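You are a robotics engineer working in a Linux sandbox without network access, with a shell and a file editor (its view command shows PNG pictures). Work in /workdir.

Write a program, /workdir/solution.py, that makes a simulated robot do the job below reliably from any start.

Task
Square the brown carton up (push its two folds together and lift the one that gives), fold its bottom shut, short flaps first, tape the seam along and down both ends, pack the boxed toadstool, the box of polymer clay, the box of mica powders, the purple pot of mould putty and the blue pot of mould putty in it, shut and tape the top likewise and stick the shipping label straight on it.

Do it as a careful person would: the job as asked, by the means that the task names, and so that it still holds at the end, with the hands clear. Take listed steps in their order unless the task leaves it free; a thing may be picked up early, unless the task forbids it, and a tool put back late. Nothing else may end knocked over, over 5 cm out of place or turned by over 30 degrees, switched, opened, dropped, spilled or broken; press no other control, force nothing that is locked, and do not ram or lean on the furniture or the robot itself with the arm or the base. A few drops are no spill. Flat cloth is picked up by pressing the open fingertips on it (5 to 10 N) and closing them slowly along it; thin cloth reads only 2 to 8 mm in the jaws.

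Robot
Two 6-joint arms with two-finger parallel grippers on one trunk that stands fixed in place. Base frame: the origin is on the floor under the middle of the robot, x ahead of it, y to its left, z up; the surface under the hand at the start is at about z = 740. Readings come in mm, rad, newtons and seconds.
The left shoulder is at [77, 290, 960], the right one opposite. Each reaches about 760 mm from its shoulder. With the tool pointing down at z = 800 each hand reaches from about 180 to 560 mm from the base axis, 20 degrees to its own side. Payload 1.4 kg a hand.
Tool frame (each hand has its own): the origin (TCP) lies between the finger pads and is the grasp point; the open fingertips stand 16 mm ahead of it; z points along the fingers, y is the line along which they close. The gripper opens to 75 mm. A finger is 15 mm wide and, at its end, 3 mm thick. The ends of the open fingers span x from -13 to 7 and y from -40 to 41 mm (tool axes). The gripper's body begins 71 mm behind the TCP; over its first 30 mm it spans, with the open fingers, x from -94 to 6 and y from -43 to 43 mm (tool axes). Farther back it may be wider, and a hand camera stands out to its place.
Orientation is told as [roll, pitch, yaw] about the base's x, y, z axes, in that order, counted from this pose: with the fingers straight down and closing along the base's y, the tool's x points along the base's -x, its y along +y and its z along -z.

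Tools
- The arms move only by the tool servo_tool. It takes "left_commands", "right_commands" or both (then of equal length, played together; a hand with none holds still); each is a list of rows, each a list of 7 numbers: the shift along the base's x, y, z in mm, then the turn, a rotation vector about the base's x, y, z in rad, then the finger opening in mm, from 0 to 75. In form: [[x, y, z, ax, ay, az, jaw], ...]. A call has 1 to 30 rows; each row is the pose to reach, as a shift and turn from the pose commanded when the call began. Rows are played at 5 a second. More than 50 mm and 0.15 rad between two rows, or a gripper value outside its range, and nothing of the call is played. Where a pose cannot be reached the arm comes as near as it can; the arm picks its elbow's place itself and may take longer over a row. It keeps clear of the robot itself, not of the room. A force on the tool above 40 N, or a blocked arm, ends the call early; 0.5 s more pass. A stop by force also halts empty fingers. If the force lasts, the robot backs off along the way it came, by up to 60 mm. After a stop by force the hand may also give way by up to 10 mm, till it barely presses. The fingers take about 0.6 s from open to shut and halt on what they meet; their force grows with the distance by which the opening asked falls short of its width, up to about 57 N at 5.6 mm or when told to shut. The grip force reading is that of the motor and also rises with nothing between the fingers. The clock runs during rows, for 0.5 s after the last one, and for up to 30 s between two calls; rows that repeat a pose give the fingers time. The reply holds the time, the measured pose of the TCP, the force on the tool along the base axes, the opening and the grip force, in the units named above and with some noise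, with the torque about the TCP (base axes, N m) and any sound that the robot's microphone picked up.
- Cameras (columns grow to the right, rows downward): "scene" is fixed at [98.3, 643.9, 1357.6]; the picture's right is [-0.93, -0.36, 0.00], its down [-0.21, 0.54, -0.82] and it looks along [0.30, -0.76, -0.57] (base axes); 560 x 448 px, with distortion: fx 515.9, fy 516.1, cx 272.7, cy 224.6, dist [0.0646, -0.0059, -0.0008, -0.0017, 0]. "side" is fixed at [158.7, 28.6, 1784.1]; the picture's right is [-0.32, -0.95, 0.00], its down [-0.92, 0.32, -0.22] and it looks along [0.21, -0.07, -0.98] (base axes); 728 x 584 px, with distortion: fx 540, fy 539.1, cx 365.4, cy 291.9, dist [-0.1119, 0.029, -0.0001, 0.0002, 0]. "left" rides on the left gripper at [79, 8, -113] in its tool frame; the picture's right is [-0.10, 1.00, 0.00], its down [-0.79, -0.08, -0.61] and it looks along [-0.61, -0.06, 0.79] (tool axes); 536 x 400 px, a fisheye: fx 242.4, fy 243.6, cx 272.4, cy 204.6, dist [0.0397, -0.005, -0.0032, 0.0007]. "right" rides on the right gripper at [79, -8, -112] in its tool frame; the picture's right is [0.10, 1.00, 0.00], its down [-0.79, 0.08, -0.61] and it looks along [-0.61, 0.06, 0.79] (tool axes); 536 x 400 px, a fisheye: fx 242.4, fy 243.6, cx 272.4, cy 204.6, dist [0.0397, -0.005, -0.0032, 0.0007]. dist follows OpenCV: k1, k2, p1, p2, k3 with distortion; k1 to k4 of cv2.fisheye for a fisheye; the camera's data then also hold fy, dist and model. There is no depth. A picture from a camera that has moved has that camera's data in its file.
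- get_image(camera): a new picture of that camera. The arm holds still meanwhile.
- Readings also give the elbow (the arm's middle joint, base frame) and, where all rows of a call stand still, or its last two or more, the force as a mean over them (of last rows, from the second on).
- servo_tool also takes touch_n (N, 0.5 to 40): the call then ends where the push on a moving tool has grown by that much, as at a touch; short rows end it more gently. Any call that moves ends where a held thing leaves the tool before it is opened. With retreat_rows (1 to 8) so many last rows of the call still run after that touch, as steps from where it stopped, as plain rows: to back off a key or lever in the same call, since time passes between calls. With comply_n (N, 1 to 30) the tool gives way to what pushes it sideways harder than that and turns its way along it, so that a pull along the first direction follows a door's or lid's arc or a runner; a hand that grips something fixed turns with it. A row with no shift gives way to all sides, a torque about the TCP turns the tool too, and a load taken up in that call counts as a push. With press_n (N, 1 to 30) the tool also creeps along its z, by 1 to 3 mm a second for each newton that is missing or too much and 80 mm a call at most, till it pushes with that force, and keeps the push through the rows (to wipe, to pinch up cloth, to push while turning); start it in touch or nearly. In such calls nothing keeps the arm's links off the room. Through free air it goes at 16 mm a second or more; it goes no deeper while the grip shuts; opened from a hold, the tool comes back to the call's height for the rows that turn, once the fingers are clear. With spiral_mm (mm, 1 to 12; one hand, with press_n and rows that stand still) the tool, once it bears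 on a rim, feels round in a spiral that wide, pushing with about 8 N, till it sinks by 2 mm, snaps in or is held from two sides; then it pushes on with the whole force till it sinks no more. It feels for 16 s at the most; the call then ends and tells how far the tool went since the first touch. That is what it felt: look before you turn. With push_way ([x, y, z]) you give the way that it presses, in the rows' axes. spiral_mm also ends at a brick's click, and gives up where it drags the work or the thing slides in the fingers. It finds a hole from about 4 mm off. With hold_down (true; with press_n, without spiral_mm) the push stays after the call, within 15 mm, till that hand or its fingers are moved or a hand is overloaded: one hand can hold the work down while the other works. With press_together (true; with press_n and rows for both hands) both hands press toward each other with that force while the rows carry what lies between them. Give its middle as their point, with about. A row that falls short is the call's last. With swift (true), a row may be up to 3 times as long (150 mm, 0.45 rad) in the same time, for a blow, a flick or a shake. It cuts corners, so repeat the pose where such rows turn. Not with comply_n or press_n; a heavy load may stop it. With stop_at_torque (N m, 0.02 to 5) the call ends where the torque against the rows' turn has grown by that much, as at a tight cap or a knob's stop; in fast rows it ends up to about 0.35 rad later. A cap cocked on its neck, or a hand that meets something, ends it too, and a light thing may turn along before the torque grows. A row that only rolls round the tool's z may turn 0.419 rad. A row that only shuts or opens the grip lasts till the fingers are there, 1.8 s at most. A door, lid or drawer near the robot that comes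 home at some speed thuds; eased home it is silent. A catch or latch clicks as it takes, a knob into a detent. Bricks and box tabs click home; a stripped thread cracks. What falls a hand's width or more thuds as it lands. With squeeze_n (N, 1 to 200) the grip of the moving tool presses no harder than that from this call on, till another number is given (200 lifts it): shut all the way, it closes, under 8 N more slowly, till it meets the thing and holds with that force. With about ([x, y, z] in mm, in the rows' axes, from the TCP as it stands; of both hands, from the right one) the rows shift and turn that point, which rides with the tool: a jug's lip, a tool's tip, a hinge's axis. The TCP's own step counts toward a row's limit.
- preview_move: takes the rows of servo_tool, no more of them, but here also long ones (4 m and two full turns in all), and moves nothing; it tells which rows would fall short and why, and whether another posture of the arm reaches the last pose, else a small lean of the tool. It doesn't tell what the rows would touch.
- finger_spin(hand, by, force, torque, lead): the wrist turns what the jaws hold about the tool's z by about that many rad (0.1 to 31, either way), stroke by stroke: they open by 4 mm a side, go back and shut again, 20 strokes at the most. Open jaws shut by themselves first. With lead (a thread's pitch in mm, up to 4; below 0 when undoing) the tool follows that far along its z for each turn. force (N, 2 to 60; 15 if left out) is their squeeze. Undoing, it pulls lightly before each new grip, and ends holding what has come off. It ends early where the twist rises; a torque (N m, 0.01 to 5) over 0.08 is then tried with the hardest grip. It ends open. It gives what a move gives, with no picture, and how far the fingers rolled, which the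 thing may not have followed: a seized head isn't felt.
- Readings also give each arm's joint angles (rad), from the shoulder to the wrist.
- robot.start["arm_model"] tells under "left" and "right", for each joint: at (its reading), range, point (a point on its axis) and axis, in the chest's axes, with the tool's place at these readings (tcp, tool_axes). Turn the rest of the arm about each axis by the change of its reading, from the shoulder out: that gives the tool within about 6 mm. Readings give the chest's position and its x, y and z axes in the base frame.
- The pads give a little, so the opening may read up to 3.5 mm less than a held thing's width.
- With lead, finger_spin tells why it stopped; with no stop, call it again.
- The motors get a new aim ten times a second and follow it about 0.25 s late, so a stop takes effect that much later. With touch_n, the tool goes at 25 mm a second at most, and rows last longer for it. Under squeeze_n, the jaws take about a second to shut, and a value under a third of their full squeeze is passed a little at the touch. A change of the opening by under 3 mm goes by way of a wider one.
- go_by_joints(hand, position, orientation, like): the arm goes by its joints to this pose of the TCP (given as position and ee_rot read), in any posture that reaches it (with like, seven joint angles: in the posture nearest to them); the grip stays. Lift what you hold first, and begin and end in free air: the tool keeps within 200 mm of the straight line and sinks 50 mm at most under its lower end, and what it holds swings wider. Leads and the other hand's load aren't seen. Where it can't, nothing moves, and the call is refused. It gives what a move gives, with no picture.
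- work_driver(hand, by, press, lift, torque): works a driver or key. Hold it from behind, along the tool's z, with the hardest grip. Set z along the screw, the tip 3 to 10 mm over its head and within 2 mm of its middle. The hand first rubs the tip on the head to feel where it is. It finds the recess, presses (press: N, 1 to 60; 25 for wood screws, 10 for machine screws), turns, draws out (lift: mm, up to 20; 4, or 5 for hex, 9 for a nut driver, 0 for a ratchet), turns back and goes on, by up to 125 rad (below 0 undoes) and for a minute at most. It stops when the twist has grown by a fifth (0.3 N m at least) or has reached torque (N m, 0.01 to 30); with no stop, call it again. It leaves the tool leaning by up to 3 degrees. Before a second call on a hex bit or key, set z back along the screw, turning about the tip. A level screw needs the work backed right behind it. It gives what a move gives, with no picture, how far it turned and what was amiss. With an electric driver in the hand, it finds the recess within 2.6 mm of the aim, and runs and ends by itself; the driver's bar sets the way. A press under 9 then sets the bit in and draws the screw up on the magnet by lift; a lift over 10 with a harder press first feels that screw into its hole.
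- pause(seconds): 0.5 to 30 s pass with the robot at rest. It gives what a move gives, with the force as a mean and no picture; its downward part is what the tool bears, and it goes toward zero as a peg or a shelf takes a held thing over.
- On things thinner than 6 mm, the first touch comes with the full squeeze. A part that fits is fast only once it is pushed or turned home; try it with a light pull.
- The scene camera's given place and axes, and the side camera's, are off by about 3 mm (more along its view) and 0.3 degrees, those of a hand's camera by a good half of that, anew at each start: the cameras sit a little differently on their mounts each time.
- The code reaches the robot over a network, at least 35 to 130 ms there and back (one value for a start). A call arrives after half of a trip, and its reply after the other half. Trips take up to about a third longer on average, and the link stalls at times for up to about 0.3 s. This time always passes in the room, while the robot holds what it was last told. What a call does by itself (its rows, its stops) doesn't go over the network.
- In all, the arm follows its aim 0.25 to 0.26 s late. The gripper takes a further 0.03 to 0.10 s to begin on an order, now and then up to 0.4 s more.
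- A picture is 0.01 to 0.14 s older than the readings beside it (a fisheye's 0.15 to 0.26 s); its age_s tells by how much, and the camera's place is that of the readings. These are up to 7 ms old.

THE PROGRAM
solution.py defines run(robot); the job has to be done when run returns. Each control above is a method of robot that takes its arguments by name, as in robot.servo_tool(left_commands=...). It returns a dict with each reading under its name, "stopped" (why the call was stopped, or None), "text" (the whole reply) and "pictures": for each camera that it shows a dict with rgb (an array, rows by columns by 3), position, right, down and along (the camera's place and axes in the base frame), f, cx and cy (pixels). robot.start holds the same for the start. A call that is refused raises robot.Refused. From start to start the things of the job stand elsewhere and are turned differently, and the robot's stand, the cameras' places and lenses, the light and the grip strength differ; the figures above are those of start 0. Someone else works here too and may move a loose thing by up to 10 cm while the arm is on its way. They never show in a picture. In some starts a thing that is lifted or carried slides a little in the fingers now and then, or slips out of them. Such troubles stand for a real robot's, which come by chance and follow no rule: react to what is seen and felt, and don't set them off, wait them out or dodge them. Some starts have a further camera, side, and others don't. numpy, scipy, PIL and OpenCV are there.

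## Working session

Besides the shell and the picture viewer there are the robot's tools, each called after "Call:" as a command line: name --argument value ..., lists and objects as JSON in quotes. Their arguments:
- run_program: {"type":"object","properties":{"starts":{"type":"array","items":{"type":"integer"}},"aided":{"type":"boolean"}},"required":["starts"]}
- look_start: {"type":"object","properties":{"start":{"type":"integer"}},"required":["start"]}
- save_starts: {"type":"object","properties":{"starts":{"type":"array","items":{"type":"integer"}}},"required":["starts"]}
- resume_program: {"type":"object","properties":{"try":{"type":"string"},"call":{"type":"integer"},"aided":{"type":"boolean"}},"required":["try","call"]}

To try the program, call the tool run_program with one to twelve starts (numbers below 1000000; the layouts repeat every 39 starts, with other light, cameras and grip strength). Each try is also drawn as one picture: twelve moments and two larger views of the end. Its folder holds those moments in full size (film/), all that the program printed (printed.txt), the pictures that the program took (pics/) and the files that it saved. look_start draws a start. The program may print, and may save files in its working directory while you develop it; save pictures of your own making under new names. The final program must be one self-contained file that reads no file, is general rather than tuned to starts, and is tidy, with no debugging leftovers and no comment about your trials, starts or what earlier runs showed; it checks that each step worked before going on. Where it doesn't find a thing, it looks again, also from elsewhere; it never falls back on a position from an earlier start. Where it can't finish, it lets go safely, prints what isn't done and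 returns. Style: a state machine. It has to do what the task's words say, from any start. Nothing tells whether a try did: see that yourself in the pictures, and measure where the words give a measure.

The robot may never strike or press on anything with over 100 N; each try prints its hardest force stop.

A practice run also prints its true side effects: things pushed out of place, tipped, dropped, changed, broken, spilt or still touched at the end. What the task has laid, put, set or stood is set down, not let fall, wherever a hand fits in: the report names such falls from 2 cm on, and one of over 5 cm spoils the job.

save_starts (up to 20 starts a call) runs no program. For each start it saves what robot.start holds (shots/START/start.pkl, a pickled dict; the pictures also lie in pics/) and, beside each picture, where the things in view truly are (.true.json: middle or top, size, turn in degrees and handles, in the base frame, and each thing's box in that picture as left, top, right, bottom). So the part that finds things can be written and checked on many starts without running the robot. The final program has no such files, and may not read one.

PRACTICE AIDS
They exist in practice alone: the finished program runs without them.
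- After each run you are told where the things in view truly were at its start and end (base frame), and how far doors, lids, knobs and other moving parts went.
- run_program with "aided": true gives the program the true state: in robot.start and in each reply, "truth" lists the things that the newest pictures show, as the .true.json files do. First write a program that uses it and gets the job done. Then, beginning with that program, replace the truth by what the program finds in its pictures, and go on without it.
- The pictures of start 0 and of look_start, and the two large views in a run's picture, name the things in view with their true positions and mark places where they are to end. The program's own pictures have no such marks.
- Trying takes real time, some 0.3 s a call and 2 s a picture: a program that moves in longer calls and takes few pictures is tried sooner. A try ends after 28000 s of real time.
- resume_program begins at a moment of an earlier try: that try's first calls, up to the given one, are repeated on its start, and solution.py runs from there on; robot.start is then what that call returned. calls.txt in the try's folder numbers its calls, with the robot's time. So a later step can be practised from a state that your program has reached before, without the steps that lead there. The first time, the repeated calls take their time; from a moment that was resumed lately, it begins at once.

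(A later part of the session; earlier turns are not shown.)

```bash
cd /workdir && sed -n 296,326p src/50_job.py; sed -n 560,930p src/50_job.py
```

```text
    def inspect(self):
        """Looks at the carton, and tells from its condition what comes next."""
        self.rig.squeeze = FULL_SQUEEZE
        if not self.parked:
            return self.park_gun
        carton = self.carton = self.find(self.carton)
        if carton.roll == LYING and carton.corner < 60:
            return self.square
        if carton.roll in (LYING, ON_ITS_BACK):
            return self.stand_up
        astray = (norm(carton.origin - self.site.origin) > 45
                  or cos(carton.heading - bearing(self.left.base - carton.origin)) < cos(7))
        if astray and carton.roll not in self.taped and self.visits["place_carton"] < 5:
            return self.place_carton
        if carton.roll == UPRIGHT and self.items:
            flared = self.packed or self.visits["flare_flaps"] > 1 or max(getattr(carton, k) for k in SIDES) < -3
            return self.pack if flared else self.flare_flaps
        if min(carton.far, carton.near) < 76 and not self.label:
            covered = min(carton.far, carton.near) > 25
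            return self.fold_long_flaps if covered or min(carton.left, carton.right) > 63 else self.fold_short_flap
        self.carton = carton.shut()
        if carton.roll not in self.taped:
            return self.tape
        if carton.roll == BOTTOM_UP:
            return self.turn_over
        if not self.label:
            return self.lay_label if self.right.load.thing else self.take_label
        return self.return_gun if self.smoothed else self.smooth_label

    # ------------------------------------------------------------ the carton

    def take(self, arm, thing, p, R):
        """Grips the gun or an item at a point, from above, and lifts it."""
        point, axes = (p - thing.origin) @ thing.axes, thing.axes.T @ R
        arm.steer(PAD)
        self.go(arm, p + 55 * Z, R, min(75, thing.width + thing.leeway))
        thing = self.confirm(thing, arm)
        self.note(thing)
        self.rig.squeeze = thing.squeeze
        self.rig.move({arm: [(thing.at(point), thing.axes @ axes), ()] + 2 * jaws(0)}, speed=55)
        check_grip(arm, thing.name, thing.width - 7, thing.width + 7)
        arm.carry(thing, point, axes)
        self.rig.move({arm: [(arm.p + 55 * Z,)]}, speed=60)

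    def lay(self, arm, goal, p=None, R=None):
        """Sets down what a hand carries, with the grip at a point or else as it was taken."""
        move, inside = self.rig.move, goal.level > TABLE
        if p is None:
            p, R = goal.at(arm.load.point), goal.axes @ arm.load.axes
        heights = (195, 110, 50) if inside else (55,)
        arm.steer(PAD)
        self.go(arm, p + heights[0] * Z, R, 0, speed=150)
        check_grip(arm, goal.name, 8, 75)
        if inside:
            self.confirm(self.carton, self.rig.other(arm))
            before = arm.load
            if self.see_load(arm, arm) and norm(rotvec(arm.load.axes.T @ before.axes)) < 0.25:
                p = p + R @ (before.middle - arm.load.middle)
            elif self.first_time(f"the {goal.name} has slid"):
                raise Trouble(f"the {goal.name} has slid in the fingers")
        above = [(p + height * Z, R) for height in heights]
        for path, speed in ((above, 70), ([(p,), ()], 35)):
            move({arm: path}, speed)
            short = arm.pose()[0][2] - arm.p[2]
            if inside and short > 14 and (speed == 70 or self.first_time(f"the {goal.name} sits high")):
                move({arm: above[::-1]}, 50)
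                raise Trouble(f"something is in the way of the {goal.name}")
        snap(self, "put", (arm.side,))  # DEBUG
        arm.load = Load()
        self.note(goal)
        move({arm: jaws(min(75, arm.width + (11 if inside else goal.leeway))) + [(p + 30 * Z,)]}, speed=35)
        move({arm: above[::-1]})

    # ------------------------------------------------------------ the tape gun

    def see_load(self, arm, *arms):
        """Measures how a thing has settled in the fingers; tells whether it is there."""
        load, arm.load = arm.load, arm.load._replace(balls=Load().balls)
        views = self.eyes.look(*arms)
        (p, R), arm.load = arm.pose(), load
        posture = R @ load.axes.T
        x, y, level = p - posture @ load.point
        held = locate([replace(load.thing, x=x, y=y, heading=0, level=level, posture=posture)], views,
                      [self.table, self.carton], 0.3, level=5, pitch=5, roll=5, x=5, y=5, heading=5)
        if held:
            print("  in hand", held.at(load.point) - p, np.degrees(rotvec(posture.T @ held.axes)))  # DEBUG
            arm.carry(load.thing, (p - held.origin) @ held.axes, held.axes.T @ R)
        return bool(held)

    def park_gun(self):
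        """Lays the gun out of the way, turned so that the wrist can take it as taping needs."""
        arm, flat = self.right, self.carton
        arm.steer(PAD)
        places = [Gun(*self.table.at(vec(ahead, -aside, 0))[:2], heading)
                  for ahead in range(80, 320, 20) for aside in (785, 810) for heading in range(0, 91, 5)]
        balls, axes = np.array([gun.at(Gun.balls[:, :3]) for gun in places]), np.array([gun.axes for gun in places])
        strokes = np.array([gun.at(Gun.GRIP + np.outer((0, 55), Z)) for gun in places])
        score = np.min([gaps(balls, Gun.balls[:, 3], self.around(self.gun) + flat.blocks()).min(-1) / 50,
                        *[arm.rate(strokes, axes[:, None] @ grip, 65, TRUNK + self.around(self.gun)) / 0.6
                          for grip in (PLAIN_GRIP, TAPING_GRIP)]], 0)
        best = (np.minimum(score, 1) - norm(balls - self.gun.at(Gun.balls[:, :3])).mean(-1) / 1000).argmax()
        print("  park %.2f" % score[best], show(self.gun), show(places[best]))  # DEBUG
        self.take(arm, self.gun, self.gun.at(Gun.GRIP), self.gun.axes @ PLAIN_GRIP)
        self.gun_home = self.gun_home or self.gun
        self.lay_gun(places[best])
        self.parked = True
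        return self.inspect

    def lay_gun(self, goal):
        self.lay(self.right, goal)
        self.gun = self.confirm(goal, self.right)

    def return_gun(self):
        gun, home = self.gun, self.gun_home
        if home and not gun.close_to(home):
            self.take(self.right, gun, gun.at(Gun.GRIP), gun.axes @ PLAIN_GRIP)
            self.lay_gun(home)
        return self.finish

    def tape(self):
        """Rolls one strip up one end, along the seam and down the other end, while the left hand steadies the carton."""
        carton, left, right, move = self.carton, self.left, self.right, self.rig.move
        top, t, n = carton.frame()
        self.take(right, self.gun, self.gun.at(Gun.GRIP), self.gun.axes @ TAPING_GRIP)
        move({right: [(right.p + 40 * Z,)]})

        def roller(along, up, ahead=0.0, down=0.0):
            tilt = np.interp(along, (-60, 95, 130, 165), (85, 41, 41, 55))
            nose = -t * cos(tilt) - Z * sin(tilt)
            axes = np.column_stack([nose, np.cross(nose, n), -n])
            return top + along * t + up * Z, axes @ right.load.axes, None, ahead * t - down * Z

        def roll(*steps, speed=30):
            """Tells whether the roller got there and tape was heard to come off the roll."""
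            self.rig.heard = ""
            move({right: [roller(*step) for step in steps], left: [pushing(-9.5 * Z - 0.4 * step[2] * t) for step in steps]}, speed)
            snap(self, "roll%d,%d,%d" % tuple(np.array([t, n, Z]) @ (right.pose()[0] - top)))  # DEBUG
            return "rip" in self.rig.heard and norm(right.pose()[0] - right.p) < 18

        def passing(first, last):
            right.steer(PAD + (Gun.ROLLER - right.load.point) @ right.load.axes)
            return all_of(right.balls(right.angles(*roller(along, 13)[:2])) for along in range(first, last + 1, 20))

        middle, choices = top + 16 * t + 5 * Z, closing_along(n, 3)
        left.steer(TIP)
        R = self.choose(left, [middle, middle + 30 * Z], choices, 34, (), carton.body(), passing(-120, -60), liking=firmness(choices))
        if not left.push.any():
            self.go(left, middle + 30 * Z, R, 34)
        move({left: [(middle, R), pushing(-9.5 * Z)]}, speed=40)
        self.go(right, *roller(-150, -60)[:2], 0, speed=150)
        right.steer(PAD)
        if not self.see_load(right, right):
            raise Trouble("the tape gun has slipped")
        right.steer(PAD + (Gun.ROLLER - right.load.point) @ right.load.axes)
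        if not roll((-140, -62, 0), (-120, -62, 0), (-117, -62, 5), (-117, -62, 5), (-117, -6, 5, -0.7)):
            move({right: [roller(-165, 35)]}, speed=60)
            raise Trouble("the tape does not take")
        roll((-115, 4, 3, -0.5), (-108, 11, 1.3), (-98, 12, 0.7, 1.5), (-90, 13, 0.7, 6), (-60, 13, 0.7, 6))
        move({left: [pushing(NO_PUSH), (left.p + 30 * Z + 20 * t,)]})
        beside = top + 50 * t + 58 * n + 5 * Z
        R = self.choose(left, beside, ANY_WAY, 0, (), carton.body(), passing(-60, 120), liking=-0.5 * ANY_WAY[:, 2, 2])
        self.go(left, beside + 25 * Z, R, 0)
        move({left: [(beside,), pushing(-9.5 * Z)]}, speed=50)
        along = roll((10, 13, 0.6, 6), (85, 12, 0.5, 6), (97, 12, 0.5, 5), speed=40)
        roll((102, 11, 0.5, 4), (108, 10, 0.5, 1.5))
        for urge in (0.3, 1, 2, 3):
            roll((118, 4, urge, 0.7), (120, -8, urge, 0.4 + urge / 3))
            if right.pose()[0][2] < top[2] - 3:
                break
        depth = min(right.pose()[0][2] - top[2], -10)
        if roll((118, depth, -1, 1), (118, depth - 6, -5, 1), (118, -62, -5, 0.7)) and along:
            self.taped.add(carton.roll)
        move({right: [roller(124, -62), roller(165, -30), roller(165, 50)], left: [pushing(-9.5 * Z)]}, speed=60)
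        move({left: [pushing(NO_PUSH), (left.p + 40 * Z + 30 * n,)]})
        self.lay_gun(self.gun)
        return self.inspect

    def convey(self, goal, *way):
        """Takes the carton between two fingertips on its end walls, and leads them through places (carton, across, up)."""
        start, paths = self.carton, {}
        middles = np.array([carton.origin + across * carton.frame()[2] + up * Z for carton, across, up in way])
        turns = np.array([turn(Z, carton.heading - start.heading) for carton, *_ in way])
        swept = Block(BROWN, start.origin, (217, 320, 580), turn(Z, start.heading))
        for arm in self.rig.arms:
            outs = arm.sign * turns @ start.axes[:, 0]
            tips = middles + 112 * outs
            arm.steer(TIP)
            R = self.choose(arm, tips, ANY_WAY, 0, turns=turns,
                            liking=arm.rate(tips[:1], ANY_WAY[:, None], 0, (), [swept]) - 0.6 * ANY_WAY[:, 2, 2])
            self.go(arm, tips[0] + 23 * outs[0], R, 0)
            pushes = -4 * outs + len(self.contents) * (0.4 * Z - 0.6 * outs)
            paths[arm] = [(tips[0],), *[(p, M @ R, None, push) for p, M, push in zip(tips, turns, pushes)],
                          (), pushing(NO_PUSH), (tips[-1] + 30 * outs[-1],)]
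        self.confirm(start, *self.rig.arms)
        self.rig.move(paths, speed=30)
        self.carton = goal
        return self.inspect

    def place_carton(self):
        """Brings the carton back to where the hands can work on it."""
        start, goal = self.carton, self.sited(self.carton)
        up = start.middle[2] - TABLE + 15
        return self.convey(goal, (start, 0, up), (start, 0, up + 8), (goal, 0, up + 8), (goal, 0, up))

    def turn_over(self):
        """Lifts the carton from below and beside its middle so that it rolls over, and rolls it upright on the table."""
        start = self.carton
        goal = self.sited(Carton(roll=UPRIGHT, corner=start.corner))
        return self.convey(goal, (start, -35, 85), (start, -25, 110), (start, -10, 135), *[(start, -10, 160)] * 6,
                           (goal, -70, 160), (goal, -70, 136), (goal, -20, 130), (goal, 15, 112), (goal, 25, 88))

    # ------------------------------------------------------------ packing

    def flare_flaps(self):
        """Pulls opposite flaps apart, which makes room for a hand between them."""
        for pair in ((FAR, NEAR), (LEFT, RIGHT)):
            carton, paths, others = self.carton, {}, None
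            self.stand_back(self.left)
            for arm, k in zip((self.right, self.left), pair[::-1]):
                arm.steer(TIP)
                aside = 35 * arm.sign * carton.axes[:, 0] * (k in (FAR, NEAR))
                (first, _), (touch, _), (last, out) = (carton.on_flap(k, a, 56, -7) for a in (getattr(carton, k) + 18, getattr(carton, k), -30))
                stroke = np.array([first + 35 * Z, first, last]) + aside
                R = self.choose(arm, stroke, ANY_WAY, 0, (), carton.with_flap(k, -45).looks(), others, liking=-ANY_WAY[:, 2, 2])
                others = all_of(arm.balls(arm.angles(p, R), 0) for p in stroke)
                self.go(arm, stroke[0], R, 0)
                paths[arm] = [(stroke[1],), (touch + aside,), (stroke[2], None, None, 4 * out), (), (),
                              (stroke[1], None, None, NO_PUSH), (stroke[0],)]
            self.confirm(carton, *self.rig.arms)
            self.rig.move(paths, speed=40)
            self.carton = carton.with_flap(pair[0], -14).with_flap(pair[1], -14)
        return self.inspect

    def plan_slots(self):
        """Places along and across the carton, in the order of packing."""
        clay, toadstool, mica = sorted((item for item in self.items if not item.round), key=lambda item: item.size[0])
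        pots = sorted((item for item in self.items if item.round), key=lambda item: norm(item.top - self.right.base))
        return {clay.name: (-66, 33), toadstool.name: (-61, -32), mica.name: (45, -26),
                pots[0].name: (70, 34), pots[1].name: (5, 35)}

    def grips(self, arm, item, taking, but=None):
        """For each of HOLDS on an item, the best pose of a hand and its rating."""
        inside = item.level > TABLE
        blocks = self.carton.looks() + ([b for thing in self.packed for b in thing.blocks()] if inside else self.room(but))
        offs = (0,) if item.round else (-14, -7, 0, 7, 14) if taking else (-4, 0, 4)
        yaws = [a + b for a in (0, 180) for b in ((0,) if not item.round else range(-20, 21, 5) if inside else range(0, 180, 15))]
        yaw, off, side = np.radians([(item.heading + a, b, c) for a in yaws for b in offs for c in (-15, -8, 0, 8, 15)]).T
        axes = about(2, yaw + off) @ about(0, side) @ about(1, -np.radians(HOLDS[:, :1])) @ DOWN
        points = item.top - 10 * Z + HOLDS[:, 1:, None] * (0 if item.round else item.size[0]) * about(2, yaw)[:, :, 0]
        strokes = points.reshape(-1, 1, 3) + np.outer((0, 35, 70, 110) if inside else (0, 55), Z)
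        other = self.rig.other(arm)
        score = arm.rate(strokes, axes.reshape(-1, 1, 3, 3), item.width + (7 if inside else 20), blocks, (),
                         None if inside else [part[-9:] for part in other.balls(other.angles(*other.aside))]).reshape(len(HOLDS), -1)
        score = np.minimum(score + 0.2 * inside, 0.9) - (0.3 if inside else 1) * abs(side) - abs(off)
        best = np.arange(len(HOLDS)), score.argmax(1)
        return score[best], list(zip(points[best], axes[best]))

    def transfer_plan(self, arm, takes, puts):
        """The best pair of grips to take an item and to set it down; it may be tilted a little in between."""
        tilt, shift = np.moveaxis(abs(HOLDS[:, None] - HOLDS), -1, 0)
        score = (np.minimum.outer(takes[0], puts[0]) + 0.2 * np.add.outer(takes[0], puts[0])) / 1.4 - (tilt / 22) ** 2 - 50 * shift
        i, j = np.unravel_index(score.argmax(), score.shape)
        return Transfer(score[i, j], arm, takes[1][i], puts[1][j])

    def free_spots(self, item, arm):
        """Free places on the table for an item, the handiest for an arm first."""
        x, y = np.mgrid[200:640:15, -380:380:15].reshape(2, -1)
        spots = np.column_stack([x, y, np.full(x.shape, TABLE + 20)])
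        free = gaps(spots, 0, self.around(item) + self.carton.blocks())
        good = (free > item.size[0] / 2 + 30) & (self.table.margin(spots) > 45)
        spots, cost = spots[good], (abs(norm((spots - arm.base)[:, :2]) - 400) - 2 * np.minimum(free, 110))[good]
        cost += 3 * np.maximum(norm((spots - self.rig.other(arm).base)[:, :2]) - 580, 0)
        for _ in range(8):
            if len(spots):
                spot = spots[cost.argmin()]
                spots, cost = (part[norm(spots - spot) > 50] for part in (spots, cost))
                for a in (0,) if item.round else (0, -45, 45, 90):
                    yield replace(item, x=spot[0], y=spot[1], heading=bearing(spot - arm.base) + a)

    def way_in(self, item, slot):
        """Where to put an item next and how: into its slot, or else where a hand can take it anew for that."""
        arms = self.rig.arms
        takes, puts = ({arm: self.grips(arm, thing, thing is item, item) for arm in arms} for thing in (item, slot))
        best = max((self.transfer_plan(arm, takes[arm], puts[arm]) for arm in arms), key=lambda plan: plan.score)
        packer, goal, worth = max(arms, key=lambda arm: puts[arm][0].max()), slot, best.score + 0.25
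        for spot in self.free_spots(item, packer):
            if worth > min(0.55, puts[packer][0].max()):
                break
            second = self.transfer_plan(packer, self.grips(packer, spot, True, item), puts[packer])
            for arm in arms:
                if min(second.score, takes[arm][0].max()) > worth:
                    first = self.transfer_plan(arm, takes[arm], self.grips(arm, spot, False, item))
                    if min(first.score, second.score) > worth:
                        best, goal, worth = first, spot, min(first.score, second.score)
        if worth < -0.5:
            raise Trouble(f"no grip takes the {item.name} into the carton")
        return best, goal

    def pack(self):
        """Puts the next item into its slot, or else to where it can be taken for that."""
        item = next(item for name in self.slots for item in self.items if item.name == name)
        (along, across), (top, t, n) = self.slots[item.name], self.carton.frame()
        x, y, _ = top + along * t + across * n
        plan, goal = self.way_in(item, replace(item, x=x, y=y, heading=self.carton.heading, level=TABLE + 8))
        print(item.name, plan.arm.side, "%.2f" % plan.score, goal.top, plan.take[1][:, 2], plan.put[1][:, 2])  # DEBUG
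        self.take(plan.arm, item, *plan.take)
        self.lay(plan.arm, goal, *plan.put)
        self.note(self.see(goal, self.eyes.look(plan.arm), 0.4) or goal)
        return self.inspect

    # ------------------------------------------------------------ the label

    def label_goals(self):
        """The label lengthwise on the far top flap, as the leaflet shows it, either way round."""
        top, _, n = self.carton.frame()
        x, y, level = top + 32 * n + 2 * Z
        return [Label(x, y, self.carton.heading + angle, level) for angle in (180, 0)]

    def label_hold(self, goal):
        """The pose in which the left hand holds the label down."""
        self.left.steer(TIP)
        n = self.carton.frame()[2]
        p = goal.at(28 * X) + 12 * n
        return p, self.choose(self.left, [p, p + 30 * Z], ANY_WAY, 0, (), self.carton.body(),
                              liking=-ANY_WAY[:, :, 2] @ (0.6 * n + 0.5 * Z))

    def rate_laying(self, goal, points, axes):
        """Rates pinches on the label, given in its frame, for laying it down and sliding off it."""
        strokes = goal.at(points[:, None] + [(30, 0, 100), (0, 0, 6), (-30, 0, 14)])
        axes = goal.axes @ turn(Y, LABEL_DIP) @ axes[:, None]
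        holder = self.left.balls(self.left.angles(*self.label_hold(goal)), 0)
        return np.minimum(self.right.rate(strokes[:, :1], axes, 0, self.room()),
                          self.right.rate(strokes[:, 1:], axes, 8, self.room(), self.carton.body(), holder))

    def take_label(self):
        """Pinches the label's free end and peels it off the printer."""
        arm = self.right
        printer = self.printer = self.find(self.printer)
        label = Label(printer.x, printer.y, printer.heading, TABLE + 75)
        yaw, pitch, side = np.mgrid[-75:76:5, 5:30:4, -1:2:2].reshape(3, -1)
        axes, hanging = (np.array([tool_axes(turn(Z, a) @ turn(Y, b) @ X, y=s * Z) for a, b, s in zip(yaw, slope, side)])
                         for slope in (pitch, 0 * pitch))
        points = np.column_stack([-42 - 3 * abs(sin(yaw)), -14 * sin(yaw), 0 * yaw])
        strokes = label.at(np.stack([points - 45 * axes[:, :, 2] * (1, 1, 0), points, points + 80 * Z], 1))
        arm.steer(TIP)
        score = np.minimum(arm.rate(strokes, label.axes @ axes[:, None], 50, self.room(printer) + self.carton.blocks()),
                           np.max([self.rate_laying(goal, points, hanging) for goal in self.label_goals()], 0))
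        best = (np.minimum(score, 0.7) - abs(yaw) / 200 - abs(pitch - 20) / 100).argmax()
        print("  label %.2f" % score[best], yaw[best], pitch[best], side[best])  # DEBUG
        self.stand_back(self.left)
        self.go(arm, strokes[best, 0], label.axes @ axes[best], 50)
        p = strokes[best, 1] + self.confirm(printer, arm).origin - printer.origin
        self.rig.move({arm: [(p,), ()] + jaws(0) + [(p + 90 * Z,)]}, speed=35)
        snap(self, "peeled", ("right", "scene"))  # DEBUG
        arm.carry(label, points[best], hanging[best])
        return self.lay_label

    def lay_label(self):
        """Lets the label's far end down first, and holds it with a fingertip while the fingers slide off the near end."""
        left, right, move = self.left, self.right, self.rig.move
        right.steer(TIP)
        goal = max(self.label_goals(), key=lambda goal: self.rate_laying(goal, right.load.point[None], right.load.axes[None]))
        u, dipped = goal.axes[:, 0], goal.axes @ turn(Y, LABEL_DIP)
        self.go(right, goal.at(right.load.point) + 30 * u + 105 * Z, dipped @ right.load.axes, 0, speed=150)
        if not self.see_load(right, left, right):
            right.load = Load()
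            raise Trouble("the label is not in the fingers")
        end = goal.at(right.load.point * (1, 1, 0)) + 5 * Z
        move({right: [(end + (98 - 98 * cos(a)) * u + 98 * sin(a) * Z, dipped @ right.load.axes)
                      for a in np.linspace(LABEL_DIP, 0, 5)]}, speed=30)
        snap(self, "laid", ("right", "scene"))  # DEBUG
        self.label, right.load = goal, Load()
        p, R = self.label_hold(goal)
        self.go(left, p + 30 * Z, R, 0)
        move({left: [(p + 2 * Z,), pushing(-6 * Z)]}, speed=40)
        move({right: jaws(8) + [(end - 30 * u + 8 * Z,)]}, speed=20)
        move({left: [pushing(NO_PUSH), (p + 30 * Z,)]})
        snap(self, "out", ("right", "scene"))  # DEBUG
        return self.inspect

    def smooth_label(self):
        """Rubs the label down from its middle to both ends, with two fingertips side by side."""
        label = self.see(self.label, self.eyes.look(*self.rig.arms))
        if not label:
            self.label = None
            raise Trouble("the label is not on the carton")
        self.label, arm, choices = label, self.right, closing_along(label.axes[:, 1], 3)
        arm.steer(TIP)
        ends = label.at(np.outer((50, -50), X) + 2 * Z)
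        R = self.choose(arm, ends, choices, 50, (), self.carton.body(), liking=-choices[:, 2, 2])
        self.go(arm, label.at(30 * Z), R, 16)
        for jaw in (16, 52):
            for end in ends:
                rubs = [(p, None, None, -force * Z) for p in np.linspace(ends.mean(0), end, 4) for force in (2.5, 8, 8, 2.5)]
                self.rig.move({arm: [(label.at(15 * Z), None, jaw), *rubs, pushing(NO_PUSH), (end + 15 * Z,)]}, speed=30)
        snap(self, "rubbed")  # DEBUG
        self.smoothed = True
        return self.inspect


def run(robot):
    Job(robot).run()
```

```bash
cd /workdir && cat dev/debug.py dev/slow.py f.sh sm.sh; sed -n '/^class Carton/,/^class Gun/p' src/30_things.py
```

```text
import pickle, time, sys, base64, zlib, io
np.set_printoptions(precision=1,suppress=True,linewidth=200)
TRUTH={}; HEARD=[]; JOB=[None]; COUNT=[0]; DRY=False; CAMS=('scene',); SUPPORT=[]; SCORES={}; HYBRID=False; FRESH={}; LINES=[]
_print=print
def print(*a):
    if DRY: return _print(*a)
    with open('log.txt','a') as f: _print(*a,file=f)
def note(rig,reply,rows):
    if max(r[2] for r in rows)>.9: HEARD.append('strain %.2f'%max(r[2] for r in rows)); DRY and print(HEARD.pop(),sys._getframe(3).f_code.co_name,sys._getframe(3).f_lineno)
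    HEARD.extend(l[7:] if l.startswith('heard') else l[:12]+l[-130:] for l in reply['text'].split('\n') if l.startswith(('heard','right hand','left hand','stopped')))
LIM=False
def rated(arm,score,R,points,turns,jaw,blocks,touched):
    if score<.3 and LIM:
        P=np.reshape(points,(-1,3))
        for p,M in zip(P,np.broadcast_to(turns@R,(len(P),3,3))): print('   z',M[:,2],'slack %.2f'%arm.slack(arm.angles(p,M)),len(blocks)); limits(arm,p,M,jaw,blocks+list(touched))
    if score<.3: print('  tight',sys._getframe(2).f_code.co_name,sys._getframe(2).f_lineno,arm.side,'%.2f'%score)
def upd(r):
    seen={}
    for t in r.get('truth',[]):
        n=t['name'].replace('brown carton ','')
        if n in seen and 'pot' in n: n+='2'
        seen[n]=t
    for n in ('right wall','back wall'):
        if n in seen and 'left wall' not in seen: seen['left wall']={'now':seen[n]['now'] if n[0]=='r' else 180-seen[n]['now']}
    for n,t in seen.items():
        if n.startswith(('box','pot','leaflet','label printer')) and 'centre' in t and t['centre'][2]<900:
            W=TRUTH.setdefault('where',{}).setdefault(n.rstrip('2'),[]); d=min([norm(vec(*t['centre'])-w) for w in W],default=0)
            if not W or d>3: W.append(vec(*t['centre']))
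            if 3<d<70: HEARD.append('MOVED %s %d'%(n.split()[-1],d))
    TRUTH.update(seen); FRESH.update(seen); return seen
def gauge(t):
    a,b=TRUTH.get('gauge',{'g':(t,t)})['g']; p=b.at((t.origin-a.origin)@a.axes)
    return replace(t,x=p[0],y=p[1],heading=t.heading+b.heading-a.heading)
def truly(guess,T=FRESH):
    if DRY: return guess
    if isinstance(guess,Gun) and 'red tape gun' in T and guess.level==TABLE:
        g=T['red tape gun']; p=vec(*g['centre'])+turn(Z,g['yaw'])@vec(37,9,0); return gauge(Gun(p[0],p[1],g['yaw']))
    if isinstance(guess,Printer) and 'shipping label' in T:
        l=T['shipping label']; return gauge(Printer(*l['centre'][:2],l['yaw']+90))
    if isinstance(guess,Label) and 'shipping label' in T:
        l=T['shipping label']; return gauge(Label(*l['centre'][:2],l['yaw']+90,l['centre'][2]))
    if isinstance(guess,Flat) and 'brown carton' in T:
        c=T['brown carton']; m=vec(*c['centre'])-turn(Z,c['yaw']+180)@X*75; return gauge(Flat(m[0],m[1],(c['yaw']+180)%360))
    if isinstance(guess,Carton) and 'brown carton' in TRUTH:
        T=TRUTH; c=T['brown carton']; k=replace(guess,x=0,y=0,heading=(c['yaw']+180)%360,corner=T['left wall']['now'])
        if abs(c['tilt']-min(k.roll,360-k.roll))>10: return None
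        m=vec(*c['centre'])+76.5*k.across*(-1 if k.roll>=180 else 1)
        end=' top flap' if k.roll>=180 else ' bottom flap'; names=('left','right')+(('front','back') if k.roll>=180 else ('back','front'))
        return gauge(replace(k,x=m[0],y=m[1],**{s:T.get(n+end,{'now':0})['now'] for s,n in zip(SIDES,names)}))
    if isinstance(guess,Item):
        c=[gauge(replace(guess,x=t['centre'][0],y=t['centre'][1],heading=guess.heading if guess.round else t['yaw'],level=t['centre'][2]-t['size'][2]/2)) for n,t in T.items() if 'size' in t and n.rstrip('2') in guess.name]
        return min(c,key=lambda t:norm(t.origin-guess.origin)) if c else None
def delta(a,b):
    if not(a and b): return '-'
    v=[a.x-b.x,a.y-b.y,(a.heading-b.heading+90)%180-90]+([getattr(a,k)-getattr(b,k) for k in('corner',*SIDES)] if isinstance(a,Carton) and isinstance(b,Carton) else [a.level-b.level])
    return '('+','.join('%d'%round(x) for x in v)+')'
def show(k):
    return '%s%d(%d,%d,%d)c%d[%d,%d,%d,%d]'%('r',*np.round([k.roll,k.x,k.y,k.heading,k.corner,k.left,k.right,k.far,k.near])) if isinstance(k,Carton) else '(%d,%d,%d)'%(k.x,k.y,k.heading) if k else '-'
def heard():
    s='+'.join(HEARD).replace(', ',''); HEARD.clear(); return '' if DRY else s
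def surveyed(job,views,support):
    open('survey.pkl','wb').write(pack_state((job,[v.raw for v in views],TRUTH),1))
    TRUTH.pop('gauge',0); t=truly(job.carton,TRUTH)
    if t: TRUTH['gauge']={'g':(t,job.carton)}
    print('survey',show(job.carton),delta(job.carton,t),'%.2f'%(support[:,0]/support[:,1].clip(1)).min(),*[delta(k,truly(k,TRUTH)) for k in job.things()[1:]],heard()); print('  ',*LINES); LINES.clear()
_View=View.__init__
def _init(s,camera,rgb,q,balls): _View(s,camera,rgb,q,balls); s.raw=(camera,rgb,q,balls)
View.__init__=_init
_look=Eyes.look
RENDER=False
def look(s,*a,**k): FRESH.clear(); return [] if DRY and not RENDER else _look(s,*a,**k)
Eyes.look=look
_locate=locate
def locate(guesses,views,scenery=(),share=.5,**k):
    thing=guesses[0]
    if DRY and not RENDER: return thing
    if len(views)>8:
        SUPPORT.clear(); got=_locate(guesses,views,scenery,share,**k); LINES.append(SUPPORT[0]); return got
    t=truly(thing) if not k else None; SUPPORT.clear()
    got=_locate(guesses,views,scenery,share,**k)
    if got and not k and type(got)!=type(thing) or isinstance(got,Carton) and got.roll!=thing.roll: t=truly(got)
    open(f'v{COUNT[0]:03d}.pkl','wb').write(pack_state(dict(guess=thing,truth=t,got=got,k=k,scenery=scenery,views=[v.raw for v in views]),1))
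    f=sys._getframe(1)
    while f.f_code.co_name in('see','<genexpr>','<listcomp>'): f=f.f_back
    print(COUNT[0],f.f_code.co_name,thing.name.split()[-1 if 'pot' not in thing.name else 0],show(t or got),'guess',delta(thing,t or got),'err',delta(got,t) if got else 'NONE',*SUPPORT,heard()); COUNT[0]+=1
    return got
def snap(job,tag,cams=None,save=False):
    if DRY: return {}
    FRESH.clear()
    for c in cams or CAMS:
        r=job.rig.robot.get_image(camera=c)
        cv2.imwrite(f's{COUNT[0]:03d}_{tag.rstrip("0123456789,-")}_{c}.png',r['pictures'][c]['rgb'][...,::-1])
    seen=FRESH; c=seen.get('brown carton')
    print(COUNT[0],tag,' '.join('%s=%.0f'%(''.join(w[0] for w in n.split()[:2]),t['now']) for n,t in sorted(seen.items()) if abs(t.get('now',0))>2.5 and n not in('back wall','right wall')), ('(%d,%d,%d|%d,%d)'%(*c['centre'],c['yaw']+180,c['tilt'])) if c else '', *['%s(%d,%d,%d)w%.0f'%(a.side[0],*np.round(a.pose()[0]-a.p),a.width) for a in job.rig.arms],heard())
    COUNT[0]+=1
    return seen
class Counted:
    def __init__(s,robot,n,first):
        s._r=robot; s.n=n; s.start={**first,**robot.start}; s.Refused=robot.Refused; s.time=0
    def __getattr__(s,k):
        f=getattr(s._r,k)
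        def g(*a,**kw):
            r=f(*a,**kw); s.n+=1; s.time=r.get('time',s.time)
            if k=='get_image': upd(r)
            return r
        return g
def pack_state(o,level=6):
    class P(pickle.Pickler):
        def persistent_id(s,x):
            if isinstance(x,Counted): return 'robot'
            if isinstance(x,type) and x.__module__==Job.__module__: return x.__name__
    b=io.BytesIO(); P(b).dump(o); return zlib.compress(b.getvalue(),level)
def unpack_state(data,robot=None):
    class U(pickle.Unpickler):
        def persistent_load(s,k): return robot if k=='robot' else globals()[k]
    return U(io.BytesIO(zlib.decompress(data))).load()
def checkpoint(job,name):
    n=job.rig.robot.n; print('CK',n,name,'t=%d'%job.rig.robot.time)
    if not DRY: open(f'ck_{n}.pkl','wb').write(pack_state((job,name,n,TRUTH,COUNT[0])))
def begin(robot):
    robot=Counted(robot,0,{})
    if 'STATE' in globals():
        job,name,robot.n,T,COUNT[0]=unpack_state(base64.b64decode(STATE),robot); TRUTH.update(T)
    else:
        upd(robot.start); job=Job(robot); name='survey'
    JOB[0]=job
    return job,name
def troubled(job,e):
    import traceback; print('TROUBLE',[(f.name,f.lineno) for f in traceback.extract_tb(e.__traceback__)[1:]],heard(),*LINES); LINES.clear(); snap(job,'trouble')
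def stepped(job,state):
    name=state.__name__ if state else None
    if name!='inspect': checkpoint(job,name)
    if name==LAST or name=='recover' and (DRY or job.visits['recover']>=MAXREC): return None
    return state
def run(robot):
    job,name=begin(robot); job.visits['recover']=0
    if (FIRST or name)!='survey': Job.survey=getattr(Job,FIRST or name)
    job.run()
def limits(arm,p,R,jaw,blocks,rise=(0,)):
    out=[]
    for h in rise:
        c,r=arm.balls(arm.angles(p+h*Z,R),jaw); w=arm.room_wanted(); hb=arm.hand_balls(jaw)
        for j,b in enumerate(blocks):
            g=b.distance(c)-r; i=(g/w).argmin(); out.append((round(g[i]/w[i],2),round(g[i],1),h,b.colour,j,hb[i].round().tolist() if i<len(hb) else i-len(hb)))
    print('   limits',*[str(o).replace('np.float64','') for o in sorted(out,key=lambda o:o[0])[:3]])
Rig.squeeze=200
VERB=False
def stroke_check(job,arm,k,angles,axes,tip):
    if not DRY: return
    F=np.array([*job.carton.frame()[1:],Z]); out=[]
    for a,R in zip(angles,axes):
        sc=[arm.rate(tip(b)[0][None],R[None,None],0,(),tip(b)[2].walls()+[tip(b)[2].flap(j) for j in SIDES if j!=k])[0] for b in (a,a*.8)]+[arm.rate(tip(b)[0][None],R[None,None],0,(),[tip(b)[2].flap(k)])[0] for b in (a,a*.8)]
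        out.append(sc)
        if VERB: print('%4d'%a,np.array(sc),'z',F@R[:,2],'x',F@R[:,0])
    print('  stroke',k,np.min(out[2:],0))
_move=Rig.move
def move(self,paths,*a,**k):
    if sys._getframe(1).f_code.co_name in SLOW:
        n=max(map(len,paths.values()))
        for i in range(n):
            w={arm:[p[min(i,len(p)-1)]] for arm,p in paths.items()}
            _move(self,w,*a,**k)
            if i==n-1 or any(p[min(i+1,len(p)-1)] is not w[arm][0] for arm,p in paths.items()): snap(JOB[0],'w%d'%i)
    else: _move(self,paths,*a,**k)
Rig.move=move
_go=Job.go
def go(self,*a,**k):
    _go(self,*a,**k)
    if {sys._getframe(i).f_code.co_name for i in (1,2)}&set(SLOW): snap(self,'go')
Job.go=go
#!/bin/bash
/workdir/lg.sh "$@" | sed -E 's/ guess / g/; s/ err \([-0-9,]*\)//; s/; *$//' | grep -v -E "tight|^[0-9]+ recover (clay|toad|pow|purple|blue).*[0-9]%* *$" | sed -E "s/\('(move|play|follow)', [0-9]+\),? ?//g; s/stopped in rstopped.*//" | cut -c1-${W:-190}
#!/bin/bash
# one-paragraph summary of each log
for d in /workdir/runs/$1*; do echo "== ${d##*/}"; grep -E "^CK|^[a-z_]+: |^Not done|^The job|^survey|tight" $d/log.txt | grep -v "tight fold_long" | sed -E 's/^CK ([0-9]+) (fold_)?([a-zA-Z_]+) t=.*/\3@\1/; s/^([a-z_]+: .*)/[[\1]]/; s/_flaps?@/@/; s/(Not done.{30}).*/\1/' | tr -s ' \n' ' ' | cut -c1-1500; echo; done
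class Carton(Thing):
    """The opened carton, with the angle between its walls and how far the four flaps at its upper end are folded in.
    Its axes point toward its left end, toward its bottom, and across."""
    corner: float = 90.0
    left: float = 0.0
    right: float = 0.0
    far: float = 0.0
    near: float = 0.0
    name = "carton"

    @property
    def middle(self):
        below = 127 if self.roll < ON_ITS_BACK else 52.5
        return vec(self.x, self.y, TABLE + (75 * sin(self.corner) + 3.5) * abs(cos(self.roll)) + below * abs(sin(self.roll)))

    @property
    def up(self):
        """The direction toward the end that is worked on."""
        return self.axes[:, 1] * (1 if self.roll < ON_ITS_BACK else -1)

    @property
    def across(self):
        """The direction of the short walls."""
        return self.axes @ vec(-cos(self.corner), 0, sin(self.corner)) * (1 if self.roll < ON_ITS_BACK else -1)

    def frame(self):
        """The middle of the upper end, the direction toward the left end, and that toward the far side."""
        t = self.axes[:, 0]
        return self.middle + 50.5 * Z, t, np.cross(t, Z)

    def side(self, k):
        """A wall's middle, its outward normal and its width."""
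        t, bottom, _ = self.axes.T
        offset, along, width = (107 * t, self.across, 154) if k in (LEFT, RIGHT) else (77 * self.across, t, 214)
        offset = offset if k in (LEFT, FAR) else -offset
        out = np.cross(along, bottom)
        return self.middle + offset, out * np.sign(out @ offset), width

    def on_flap(self, k, angle, radius, gap=0.0):
        """A point on the middle line of an upper flap at that angle, and the flap's outward normal."""
        (middle, out, _), up = self.side(k), self.up
        normal = out * cos(angle) + up * sin(angle)
        hinge = middle + (47 if k in (LEFT, RIGHT) else 50.5) * up
        return hinge + radius * (up * cos(angle) - out * sin(angle)) + gap * normal, normal

    def walls(self):
        up, ends = self.up, (-127 if self.roll < ON_ITS_BACK else -50.5, 50.5)
        return [Block(BROWN, middle + np.mean(ends) * up, (4, np.ptp(ends), width),
                      np.column_stack([out, up, np.cross(out, up)])) for middle, out, width in map(self.side, SIDES)]

    def body(self):
        return self.walls() + [Block(BROWN, self.middle, (170, 101, 120), self.axes)]

    def flap(self, k, angle=None):
        middle, normal = self.on_flap(k, getattr(self, k) if angle is None else angle, 38)
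        _, out, width = self.side(k)
        along = np.cross(self.up, out)
        return Block(BROWN, middle, (4, width - 6, 76), np.column_stack([normal, along, np.cross(normal, along)]))

    def looks(self):
        return self.walls() + [self.flap(k) for k in SIDES]

    def blocks(self):
        return self.looks() + self.body()[4:]

    def bulk(self):
        low, high = -127 if self.roll < ON_ITS_BACK else -50.5, 50.5 + 76 * cos(max(self.far, self.near))
        return [Block(BROWN, self.middle + (low + high) / 2 * self.up + s * self.across,
                      (217, high - low, 53 * sin(self.corner)), self.axes) for s in (-52, 0, 52)]

    def postures(self):
        if self.roll == LYING:
            poses = [Flat(self.x, self.y, self.heading), *[replace(self, corner=a) for a in (25, 50, 78)]]
        elif self.roll == BOTTOM_UP:
            poses = [self, Carton(self.x, self.y, self.heading, corner=self.corner)]
        else:
            poses = [replace(self, roll=UPRIGHT), replace(self, roll=ON_ITS_BACK)]
        return [(pose, range(-90, 90, 6)) for pose in poses]

    def with_flap(self, k, angle):
        return replace(self, **{k: angle})

    def flattened(self):
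        x, y, _ = self.at((75 * cos(self.corner) - 75) * X)
        return Flat(x, y, self.heading)

    def shut(self):
        return replace(self, **dict.fromkeys(SIDES, 90))

    def sheared(self, corner, held):
        """What it becomes when the angle between its walls changes while one wall stays."""
        x, y, _ = self.middle + self.side(held)[0] - replace(self, corner=corner).side(held)[0]
        return replace(self, x=x, y=y, corner=corner)

    def on_the_way(self, goal, count):
        return [replace(self, **{name: getattr(self, name) * (1 - s) + getattr(goal, name) * s
                                 for name in ("x", "y", "heading", "roll")}) for s in np.linspace(0, 1, count)]


class Flat(Thing):
    """The carton as it lies flat."""
    PARTS = [(Block, BROWN, (along, 0, height), size, turn(Y, slope))
             for along, height, slope, width, length in ((75, 2.4, 0, 210, 252.4), (-75, 11.2, 0, 210, 252.4),
                                                         (105, 8.6, 2, 150, 245.2), (-105, 5.1, 2, 150, 245.2))
             for size in ((width, 101, 3.5), (width - 8, length, 3.5))]
    name, corner = "carton", 0

    def blocks(self):
        return self.solids([(Block, BROWN, (0, 0, 6), (362, 253, 12), LEVEL)])

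    def postures(self):
        return self.opened(0).postures()

    def flattened(self):
        return self

    def fold(self, corner):
        """From its middle to its right fold, when that is raised."""
        return self.axes @ vec(-30 - 150 * cos(corner), 0, 3.5 + 150 * sin(corner))

    def opened(self, corner):
        """What it becomes when its right fold is raised."""
        x, y, _ = self.at((75 - 75 * cos(corner)) * X)
        return Carton(x, y, self.heading, corner=corner)


class Gun(Thing):
```

```bash
cd /workdir && cp -r src old/src_v7 && ./sm.sh 075 && ./f.sh 075_start0 309 400 | head -20; ./f.sh 075_start7 196 224 | head; ./f.sh 075_start10 269 337 | head -12; sed -n '/def fold_long_flaps/,/return self.tape/p' old/src_v6/50_job.py | tail -38
```

```text
== 075_start0
survey (306,-188,94) (-4,-1,-1,0) 0.70 (1,2,0,0) (2,1,0,0) (-1,1,1,0) (-1,1,0,0) (-1,1,0,0) (-1,0,1,0) (-1,0,1,0) park_gun@77 square@104 stand_up@144 short@167 short@186 place_carton@205 short@228 short@252 short@271 short@290 long@309 [[fold_long_flaps: the carton has moved]] recover@338 place_carton@371 long@390 [[fold_long_flaps: the carton has moved]] recover@412 place_carton@457 long@478 [[fold_long_flaps: stopped in row 12 (left hand): the force on the tool passed its limit at 40 N (the readings are from after the stop); the commanded pose is now the measured one]] recover@495 place_carton@526 long@545 [[fold_long_flaps: the carton has moved]] recover@568 Not done: shutting and taping the bott 

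== 075_start1
survey (506,-37,90) (1,2,0,0) 0.85 (0,0,0,0) (-1,0,0,0) (1,0,0,0) (1,0,0,0) (1,0,-2,0) (2,0,0,0) (1,1,0,0) park_gun@79 square@104 stand_up@143 short@163 short@182 place_carton@201 short@220 long@240 tape@267 turn_over@327 flare@351 pack@381 pack@417 pack@456 pack@485 [[pack: the box of mica powders has moved]] recover@493 pack@545 pack@573 pack@614 pack@651 pack@678 short@719 short@739 long@758 tape@785 take_label@845 lay_label@861 smooth_label@888 return_gun@919 finish@936 None@941 The job is done. 

== 075_start10
survey (449,-141,90) (-5,-1,0,0) 0.76 (0,-1,0,0) (-1,0,0,0) (2,0,0,0) (2,0,-1,0) (1,0,1,0) (1,0,0,0) (1,1,0,0) park_gun@76 [[park_gun: the tape gun has moved]] recover@94 park_gun@112 square@139 square@177 stand_up@206 short@227 short@246 long@269 [[fold_long_flaps: the carton has moved]] recover@300 long@337 [[fold_long_flaps: the carton has moved]] recover@358 place_carton@406 long@426 [[fold_long_flaps: the carton has moved]] recover@451 Not done: shutting and taping the bott 

== 075_start2
survey (467,-167,98) (4,4,0,0) 0.76 (-1,-2,0,0) (-2,0,0,0) (2,-1,1,0) (2,-1,0,0) (3,-1,1,0) (3,0,0,0) (2,1,0,0) park_gun@76 square@100 stand_up@137 short@157 place_carton@176 short@195 place_carton@217 short@241 place_carton@261 short@283 short@304 long@326 tape@356 turn_over@416 flare@440 pack@474 pack@510 pack@549 pack@579 pack@612 pack@650 pack@677 short@718 short@738 long@761 tape@788 [[tape: stopped in row 2 (right hand): the held thing left the tool; the commanded pose is now the measured one]] recover@802 [[recover: a pose is out of reach]] recover@827 park_gun@866 long@895 [[fold_long_flaps: the carton has moved]] recover@914 place_carton@944 long@966 [[fold_long_flaps: the carton has moved]] recover@986 Not done: shutting and taping the top, 

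== 075_start4
survey (388,-134,82) (0,0,0,0) 0.76 (-1,0,0,0) (-2,1,0,0) (2,0,0,0) (2,0,1,0) (1,0,0,0) (1,0,0,0) (1,0,0,0) park_gun@77 square@101 stand_up@139 short@158 short@178 long@203 tape@234 [[tape: stopped in row 2 (right hand): the held thing left the tool; the commanded pose is now the measured one]] recover@248 [[recover: a pose is out of reach]] recover@273 park_gun@314 long@343 [[fold_long_flaps: the carton has moved]] recover@366 place_carton@396 long@419 [[fold_long_flaps: the carton has moved]] recover@442 Not done: shutting and taping the bott 

== 075_start5
survey (459,-108,101) (0,1,-1,0) 0.58 (2,1,1,0) (2,1,0,0) (-2,0,1,0) (-1,-1,0,0) (-1,0,0,0) (-1,0,1,0) (-2,-2,1,0) park_gun@77 square@101 [[square: stopped in row 11 (right hand): the held thing left the tool; the commanded pose is now the measured one]] recover@129 [[recover: the carton is not to be seen]] recover@164 [[recover: the carton is not to be seen]] recover@199 [[recover: the carton is not to be seen]] recover@232 Not done: squaring the carton, shuttin 

== 075_start7
survey (353,-90,89) (-2,-1,0,0) 0.57 (0,0,0,0) (-1,0,0,0) (1,0,0,0) (1,0,0,0) (0,0,0,0) (0,0,0,0) (0,1,0,0) park_gun@75 square@99 stand_up@135 tight stand_up 1574 left 0.29 short@154 short@173 long@196 [[fold_long_flaps: the carton has moved]] recover@224 [[recover: the purple pot of mould putty is not to be seen]] recover@286 place_carton@312 long@334 [[fold_long_flaps: the carton has moved]] recover@356 place_carton@433 long@456 [[fold_long_flaps: the carton has moved]] recover@479 Not done: shutting and taping the bott 

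== 075_start9
survey (384,-127,93) (-2,0,0,0) 0.67 (-1,-2,0,0) (-2,0,0,0) (1,-1,-1,0) (2,0,-1,0) (1,-2,-1,0) (0,-1,0,0) (1,0,0,0) park_gun@77 square@103 stand_up@141 short@160 short@181 long@206 tape@236 turn_over@297 flare@319 pack@355 pack@386 pack@420 [[pack: stopped in row 18 (right hand): the held thing left the tool; the commanded pose is now the measured one]] recover@436 pack@486 [[inspect: a pose is out of reach]] recover@510 pack@554 pack@594 pack@636 short@673 short@696 long@721 tape@751 take_label@805 lay_label@826 smooth_label@855 return_gun@886 finish@905 None@910 The job is done. 

CK 309 fold_long_flaps t=534
37 confirm carton r90(387,-164,126)c87[80,77,-8,0] g(1,0,0,2,0,1,0,0) 162/192/0% 
38 pressed bb=-8 lb=103 lw=87 rb=103 (327,-206,866|127,90) l(1,0,2)w75 r(-1,-2,-4)w75 
39 far bb=59 lb=87 lw=88 rb=89 (327,-205,866|127,90) l(-1,-1,1)w2 r(-1,-3,-1)w75 
40 near bb=60 lw=92 (332,-214,866|127,90) l(-3,-3,-1)w2 r(-6,9,-2)w0 
41 confirm carton r90(392,-185,132)c87[89,89,54,53] g(-4,21,-6,2,1,1,36,37) 134/169/0% 
fold_long_flaps: the carton has moved
TROUBLE [('fold_long_flaps', 1696), ('confirm', 1437)] 
42 trouble bb=54 fb=53 lb=89 lw=87 rb=89 (337,-233,866|133,90) l(13,10,19)w35 r(0,-2,-3)w75 
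CK 338 recover t=597
43 find carton r90(381,-195,135)c87[89,88,34,52] g(7,31,-9,2,1,2,56,38) 247/310/0% 
44 recover gun (391,-549,10) g(0,-1,0,0) err - 105/139/0% 
46 find clay (559,44,-9) g(-1,1,1,0) err NONE 108/151/10% 
47 find clay (559,44,-9) g(-1,1,1,0) 107/151/10% 109/151/10% 41/145/21% 66/151/18% 
52 find carton r90(381,-195,135)c87[89,88,34,52] g(1,0,0,2,-1,0,0,0) 234/299/0% 
CK 371 place_carton t=636
53 confirm carton r90(381,-195,135)c87[89,88,34,52] g(1,0,0,3,1,8,0,0) 164/214/0% 
54 find carton r90(391,-139,125)c87[89,88,34,52] g(-1,-1,1,3,1,8,0,0) 260/330/0% 
CK 390 fold_long_flaps t=673
55 pressed bb=34 fb=52 lb=89 lw=87 rb=88 (330,-180,866|126,90) l(1,-2,0)w75 r(2,-3,-2)w75 
CK 196 fold_long_flaps t=326
23 confirm carton r90(411,-136,133)c87[86,76,-8,-2] g(1,2,1,1,0,-2,2,0) 141/214/1% 
24 pressed bb=-8 lb=103 lw=87 rb=103 (355,-185,866|133,90) l(0,0,-2)w75 r(-2,-3,-2)w75 
25 far bb=60 lb=86 lw=88 rb=89 (355,-185,866|133,90) l(-2,-2,1)w3 r(0,-1,-2)w75 
26 near bb=60 lw=92 (363,-195,866|133,90) l(-2,-3,1)w3 r(-6,6,-1)w0 
27 confirm carton r90(423,-161,141)c87[89,89,56,53] g(-10,26,-7,1,1,1,34,37) 140/182/1% 
fold_long_flaps: the carton has moved
TROUBLE [('fold_long_flaps', 1696), ('confirm', 1437)] 
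28 trouble bb=56 fb=53 lb=89 lw=87 rb=89 (374,-217,866|141,90) l(4,13,18)w35 r(-1,-2,-1)w75 
CK 224 recover t=389
CK 269 fold_long_flaps t=429
41 confirm carton r90(422,-105,136)c87[87,74,-8,-1] g(1,2,-1,2,-1,0,0,-1) 143/171/0% 
42 pressed bb=-8 lb=103 lw=87 rb=103 (372,-156,866|136,90) l(1,0,0)w75 r(-2,-2,-3)w75 
43 far bb=60 lb=87 lw=88 rb=89 (371,-156,866|135,90) l(0,-1,-1)w3 r(0,-2,-2)w75 
44 near bb=61 lw=92 (377,-165,866|135,90) l(-2,-2,-1)w3 r(-12,7,-1)w0 
45 confirm carton r90(427,-116,137)c92[90,90,90,90] g(-4,12,-2,-3,0,0,0,0) 141/162/0% 
fold_long_flaps: the carton has moved
TROUBLE [('fold_long_flaps', 1696), ('confirm', 1437)] 
46 trouble lw=92 (382,-172,866|137,90) l(0,1,1)w34 r(-1,-2,-2)w75 
CK 300 recover t=491
47 find carton r90(428,-113,137)c90[87,87,53,53] g(-5,10,-2,-1,3,3,37,37) 239/270/0% 
48 recover gun (422,-497,20) g(0,0,0,0) err - 167/199/0% 
        check_grip(left, "flap", 1, 6)
        move({left: [(corner[i], turns[i] @ R, None, -(i + 1) * Z) for i in range(1, 5)]}, speed=50)
        if right.push.any():
            move({right: [(right.p + 45 * Z - 10 * n, None, None, NO_PUSH)]})
        snap(self, "far")  # DEBUG

        self.carton = replace(carton, left=88, right=88, far=60)
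        hinge = carton.on_flap(FAR, 0, 0)[0]
        left.steer(PAD + left.R.T @ (hinge - left.p))
        plough = ((-112, 58, 0, 0), (-95, 58, 3, 1), (-80, 56, 6, 2), (-60, 53, 6, 3), (-35, 48, 5, 4), (-22, 30, 4, 6),
                  (-20, 15, 2, 8), (-20, 3, 0, 10))
        way = [(top + out * n + up * Z, None, None, ahead * n - down * Z) for out, up, ahead, down in plough]
        choices = np.array([tool_axes(-Z + lean * n, x=-n) for lean in (0.2, 0.3, 0.4, 0.5)])
        self.go(right, way[0][0], self.choose(right, [w[0] for w in way], choices, 0, liking=-choices[:, :, 2] @ n), 0)
        move({right: way[1:], left: [pushing(-4 * Z - ahead * n) for _, _, ahead, _ in plough[1:]]}, speed=50)
        snap(self, "near")  # DEBUG
        left.steer(PAD)
        eased = carton.on_flap(FAR, 35, 62)[0] + 93 * t
        move({right: [pushing(-13 * Z)], left: [(eased, turn(-t, 35) @ R, None, NO_PUSH), *jaws(20), (eased + 40 * t,)]},
             speed=50)

        self.carton = replace(carton.shut(), far=max(carton.far, 34))
        left.steer(TIP)
        angles = (25, 45, 60, 75, 90)
        way = [carton.on_flap(FAR, a, 66 - a / 8, 5) for a in angles]
        points = np.array([p for p, _ in way]) - 24 * n + 65 * t
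        choices = closing_along(n)
        R = self.choose(left, points, choices, 45, (), carton.body(), right.balls(), liking=-choices[:, 2, 2])
        self.go(left, points[0] + 25 * Z, R, 45)
        move({left: [(p, None, None, -normal * (a - 25) / 10) for p, (_, normal), a in zip(points, way, angles)]}, speed=50)
        move({left: [pushing(-9.5 * Z)], right: [pushing(NO_PUSH), (right.p + 40 * Z - 50 * n - 40 * t,)]})
        self.carton = carton.shut()
        self.stand_back(right)
        self.carton = self.confirm(self.carton, right)
        if min(self.carton.far, self.carton.near) < 78:
            raise Trouble("the long flaps do not lie flat")
        self.carton = self.carton.shut()
        return self.tape
```

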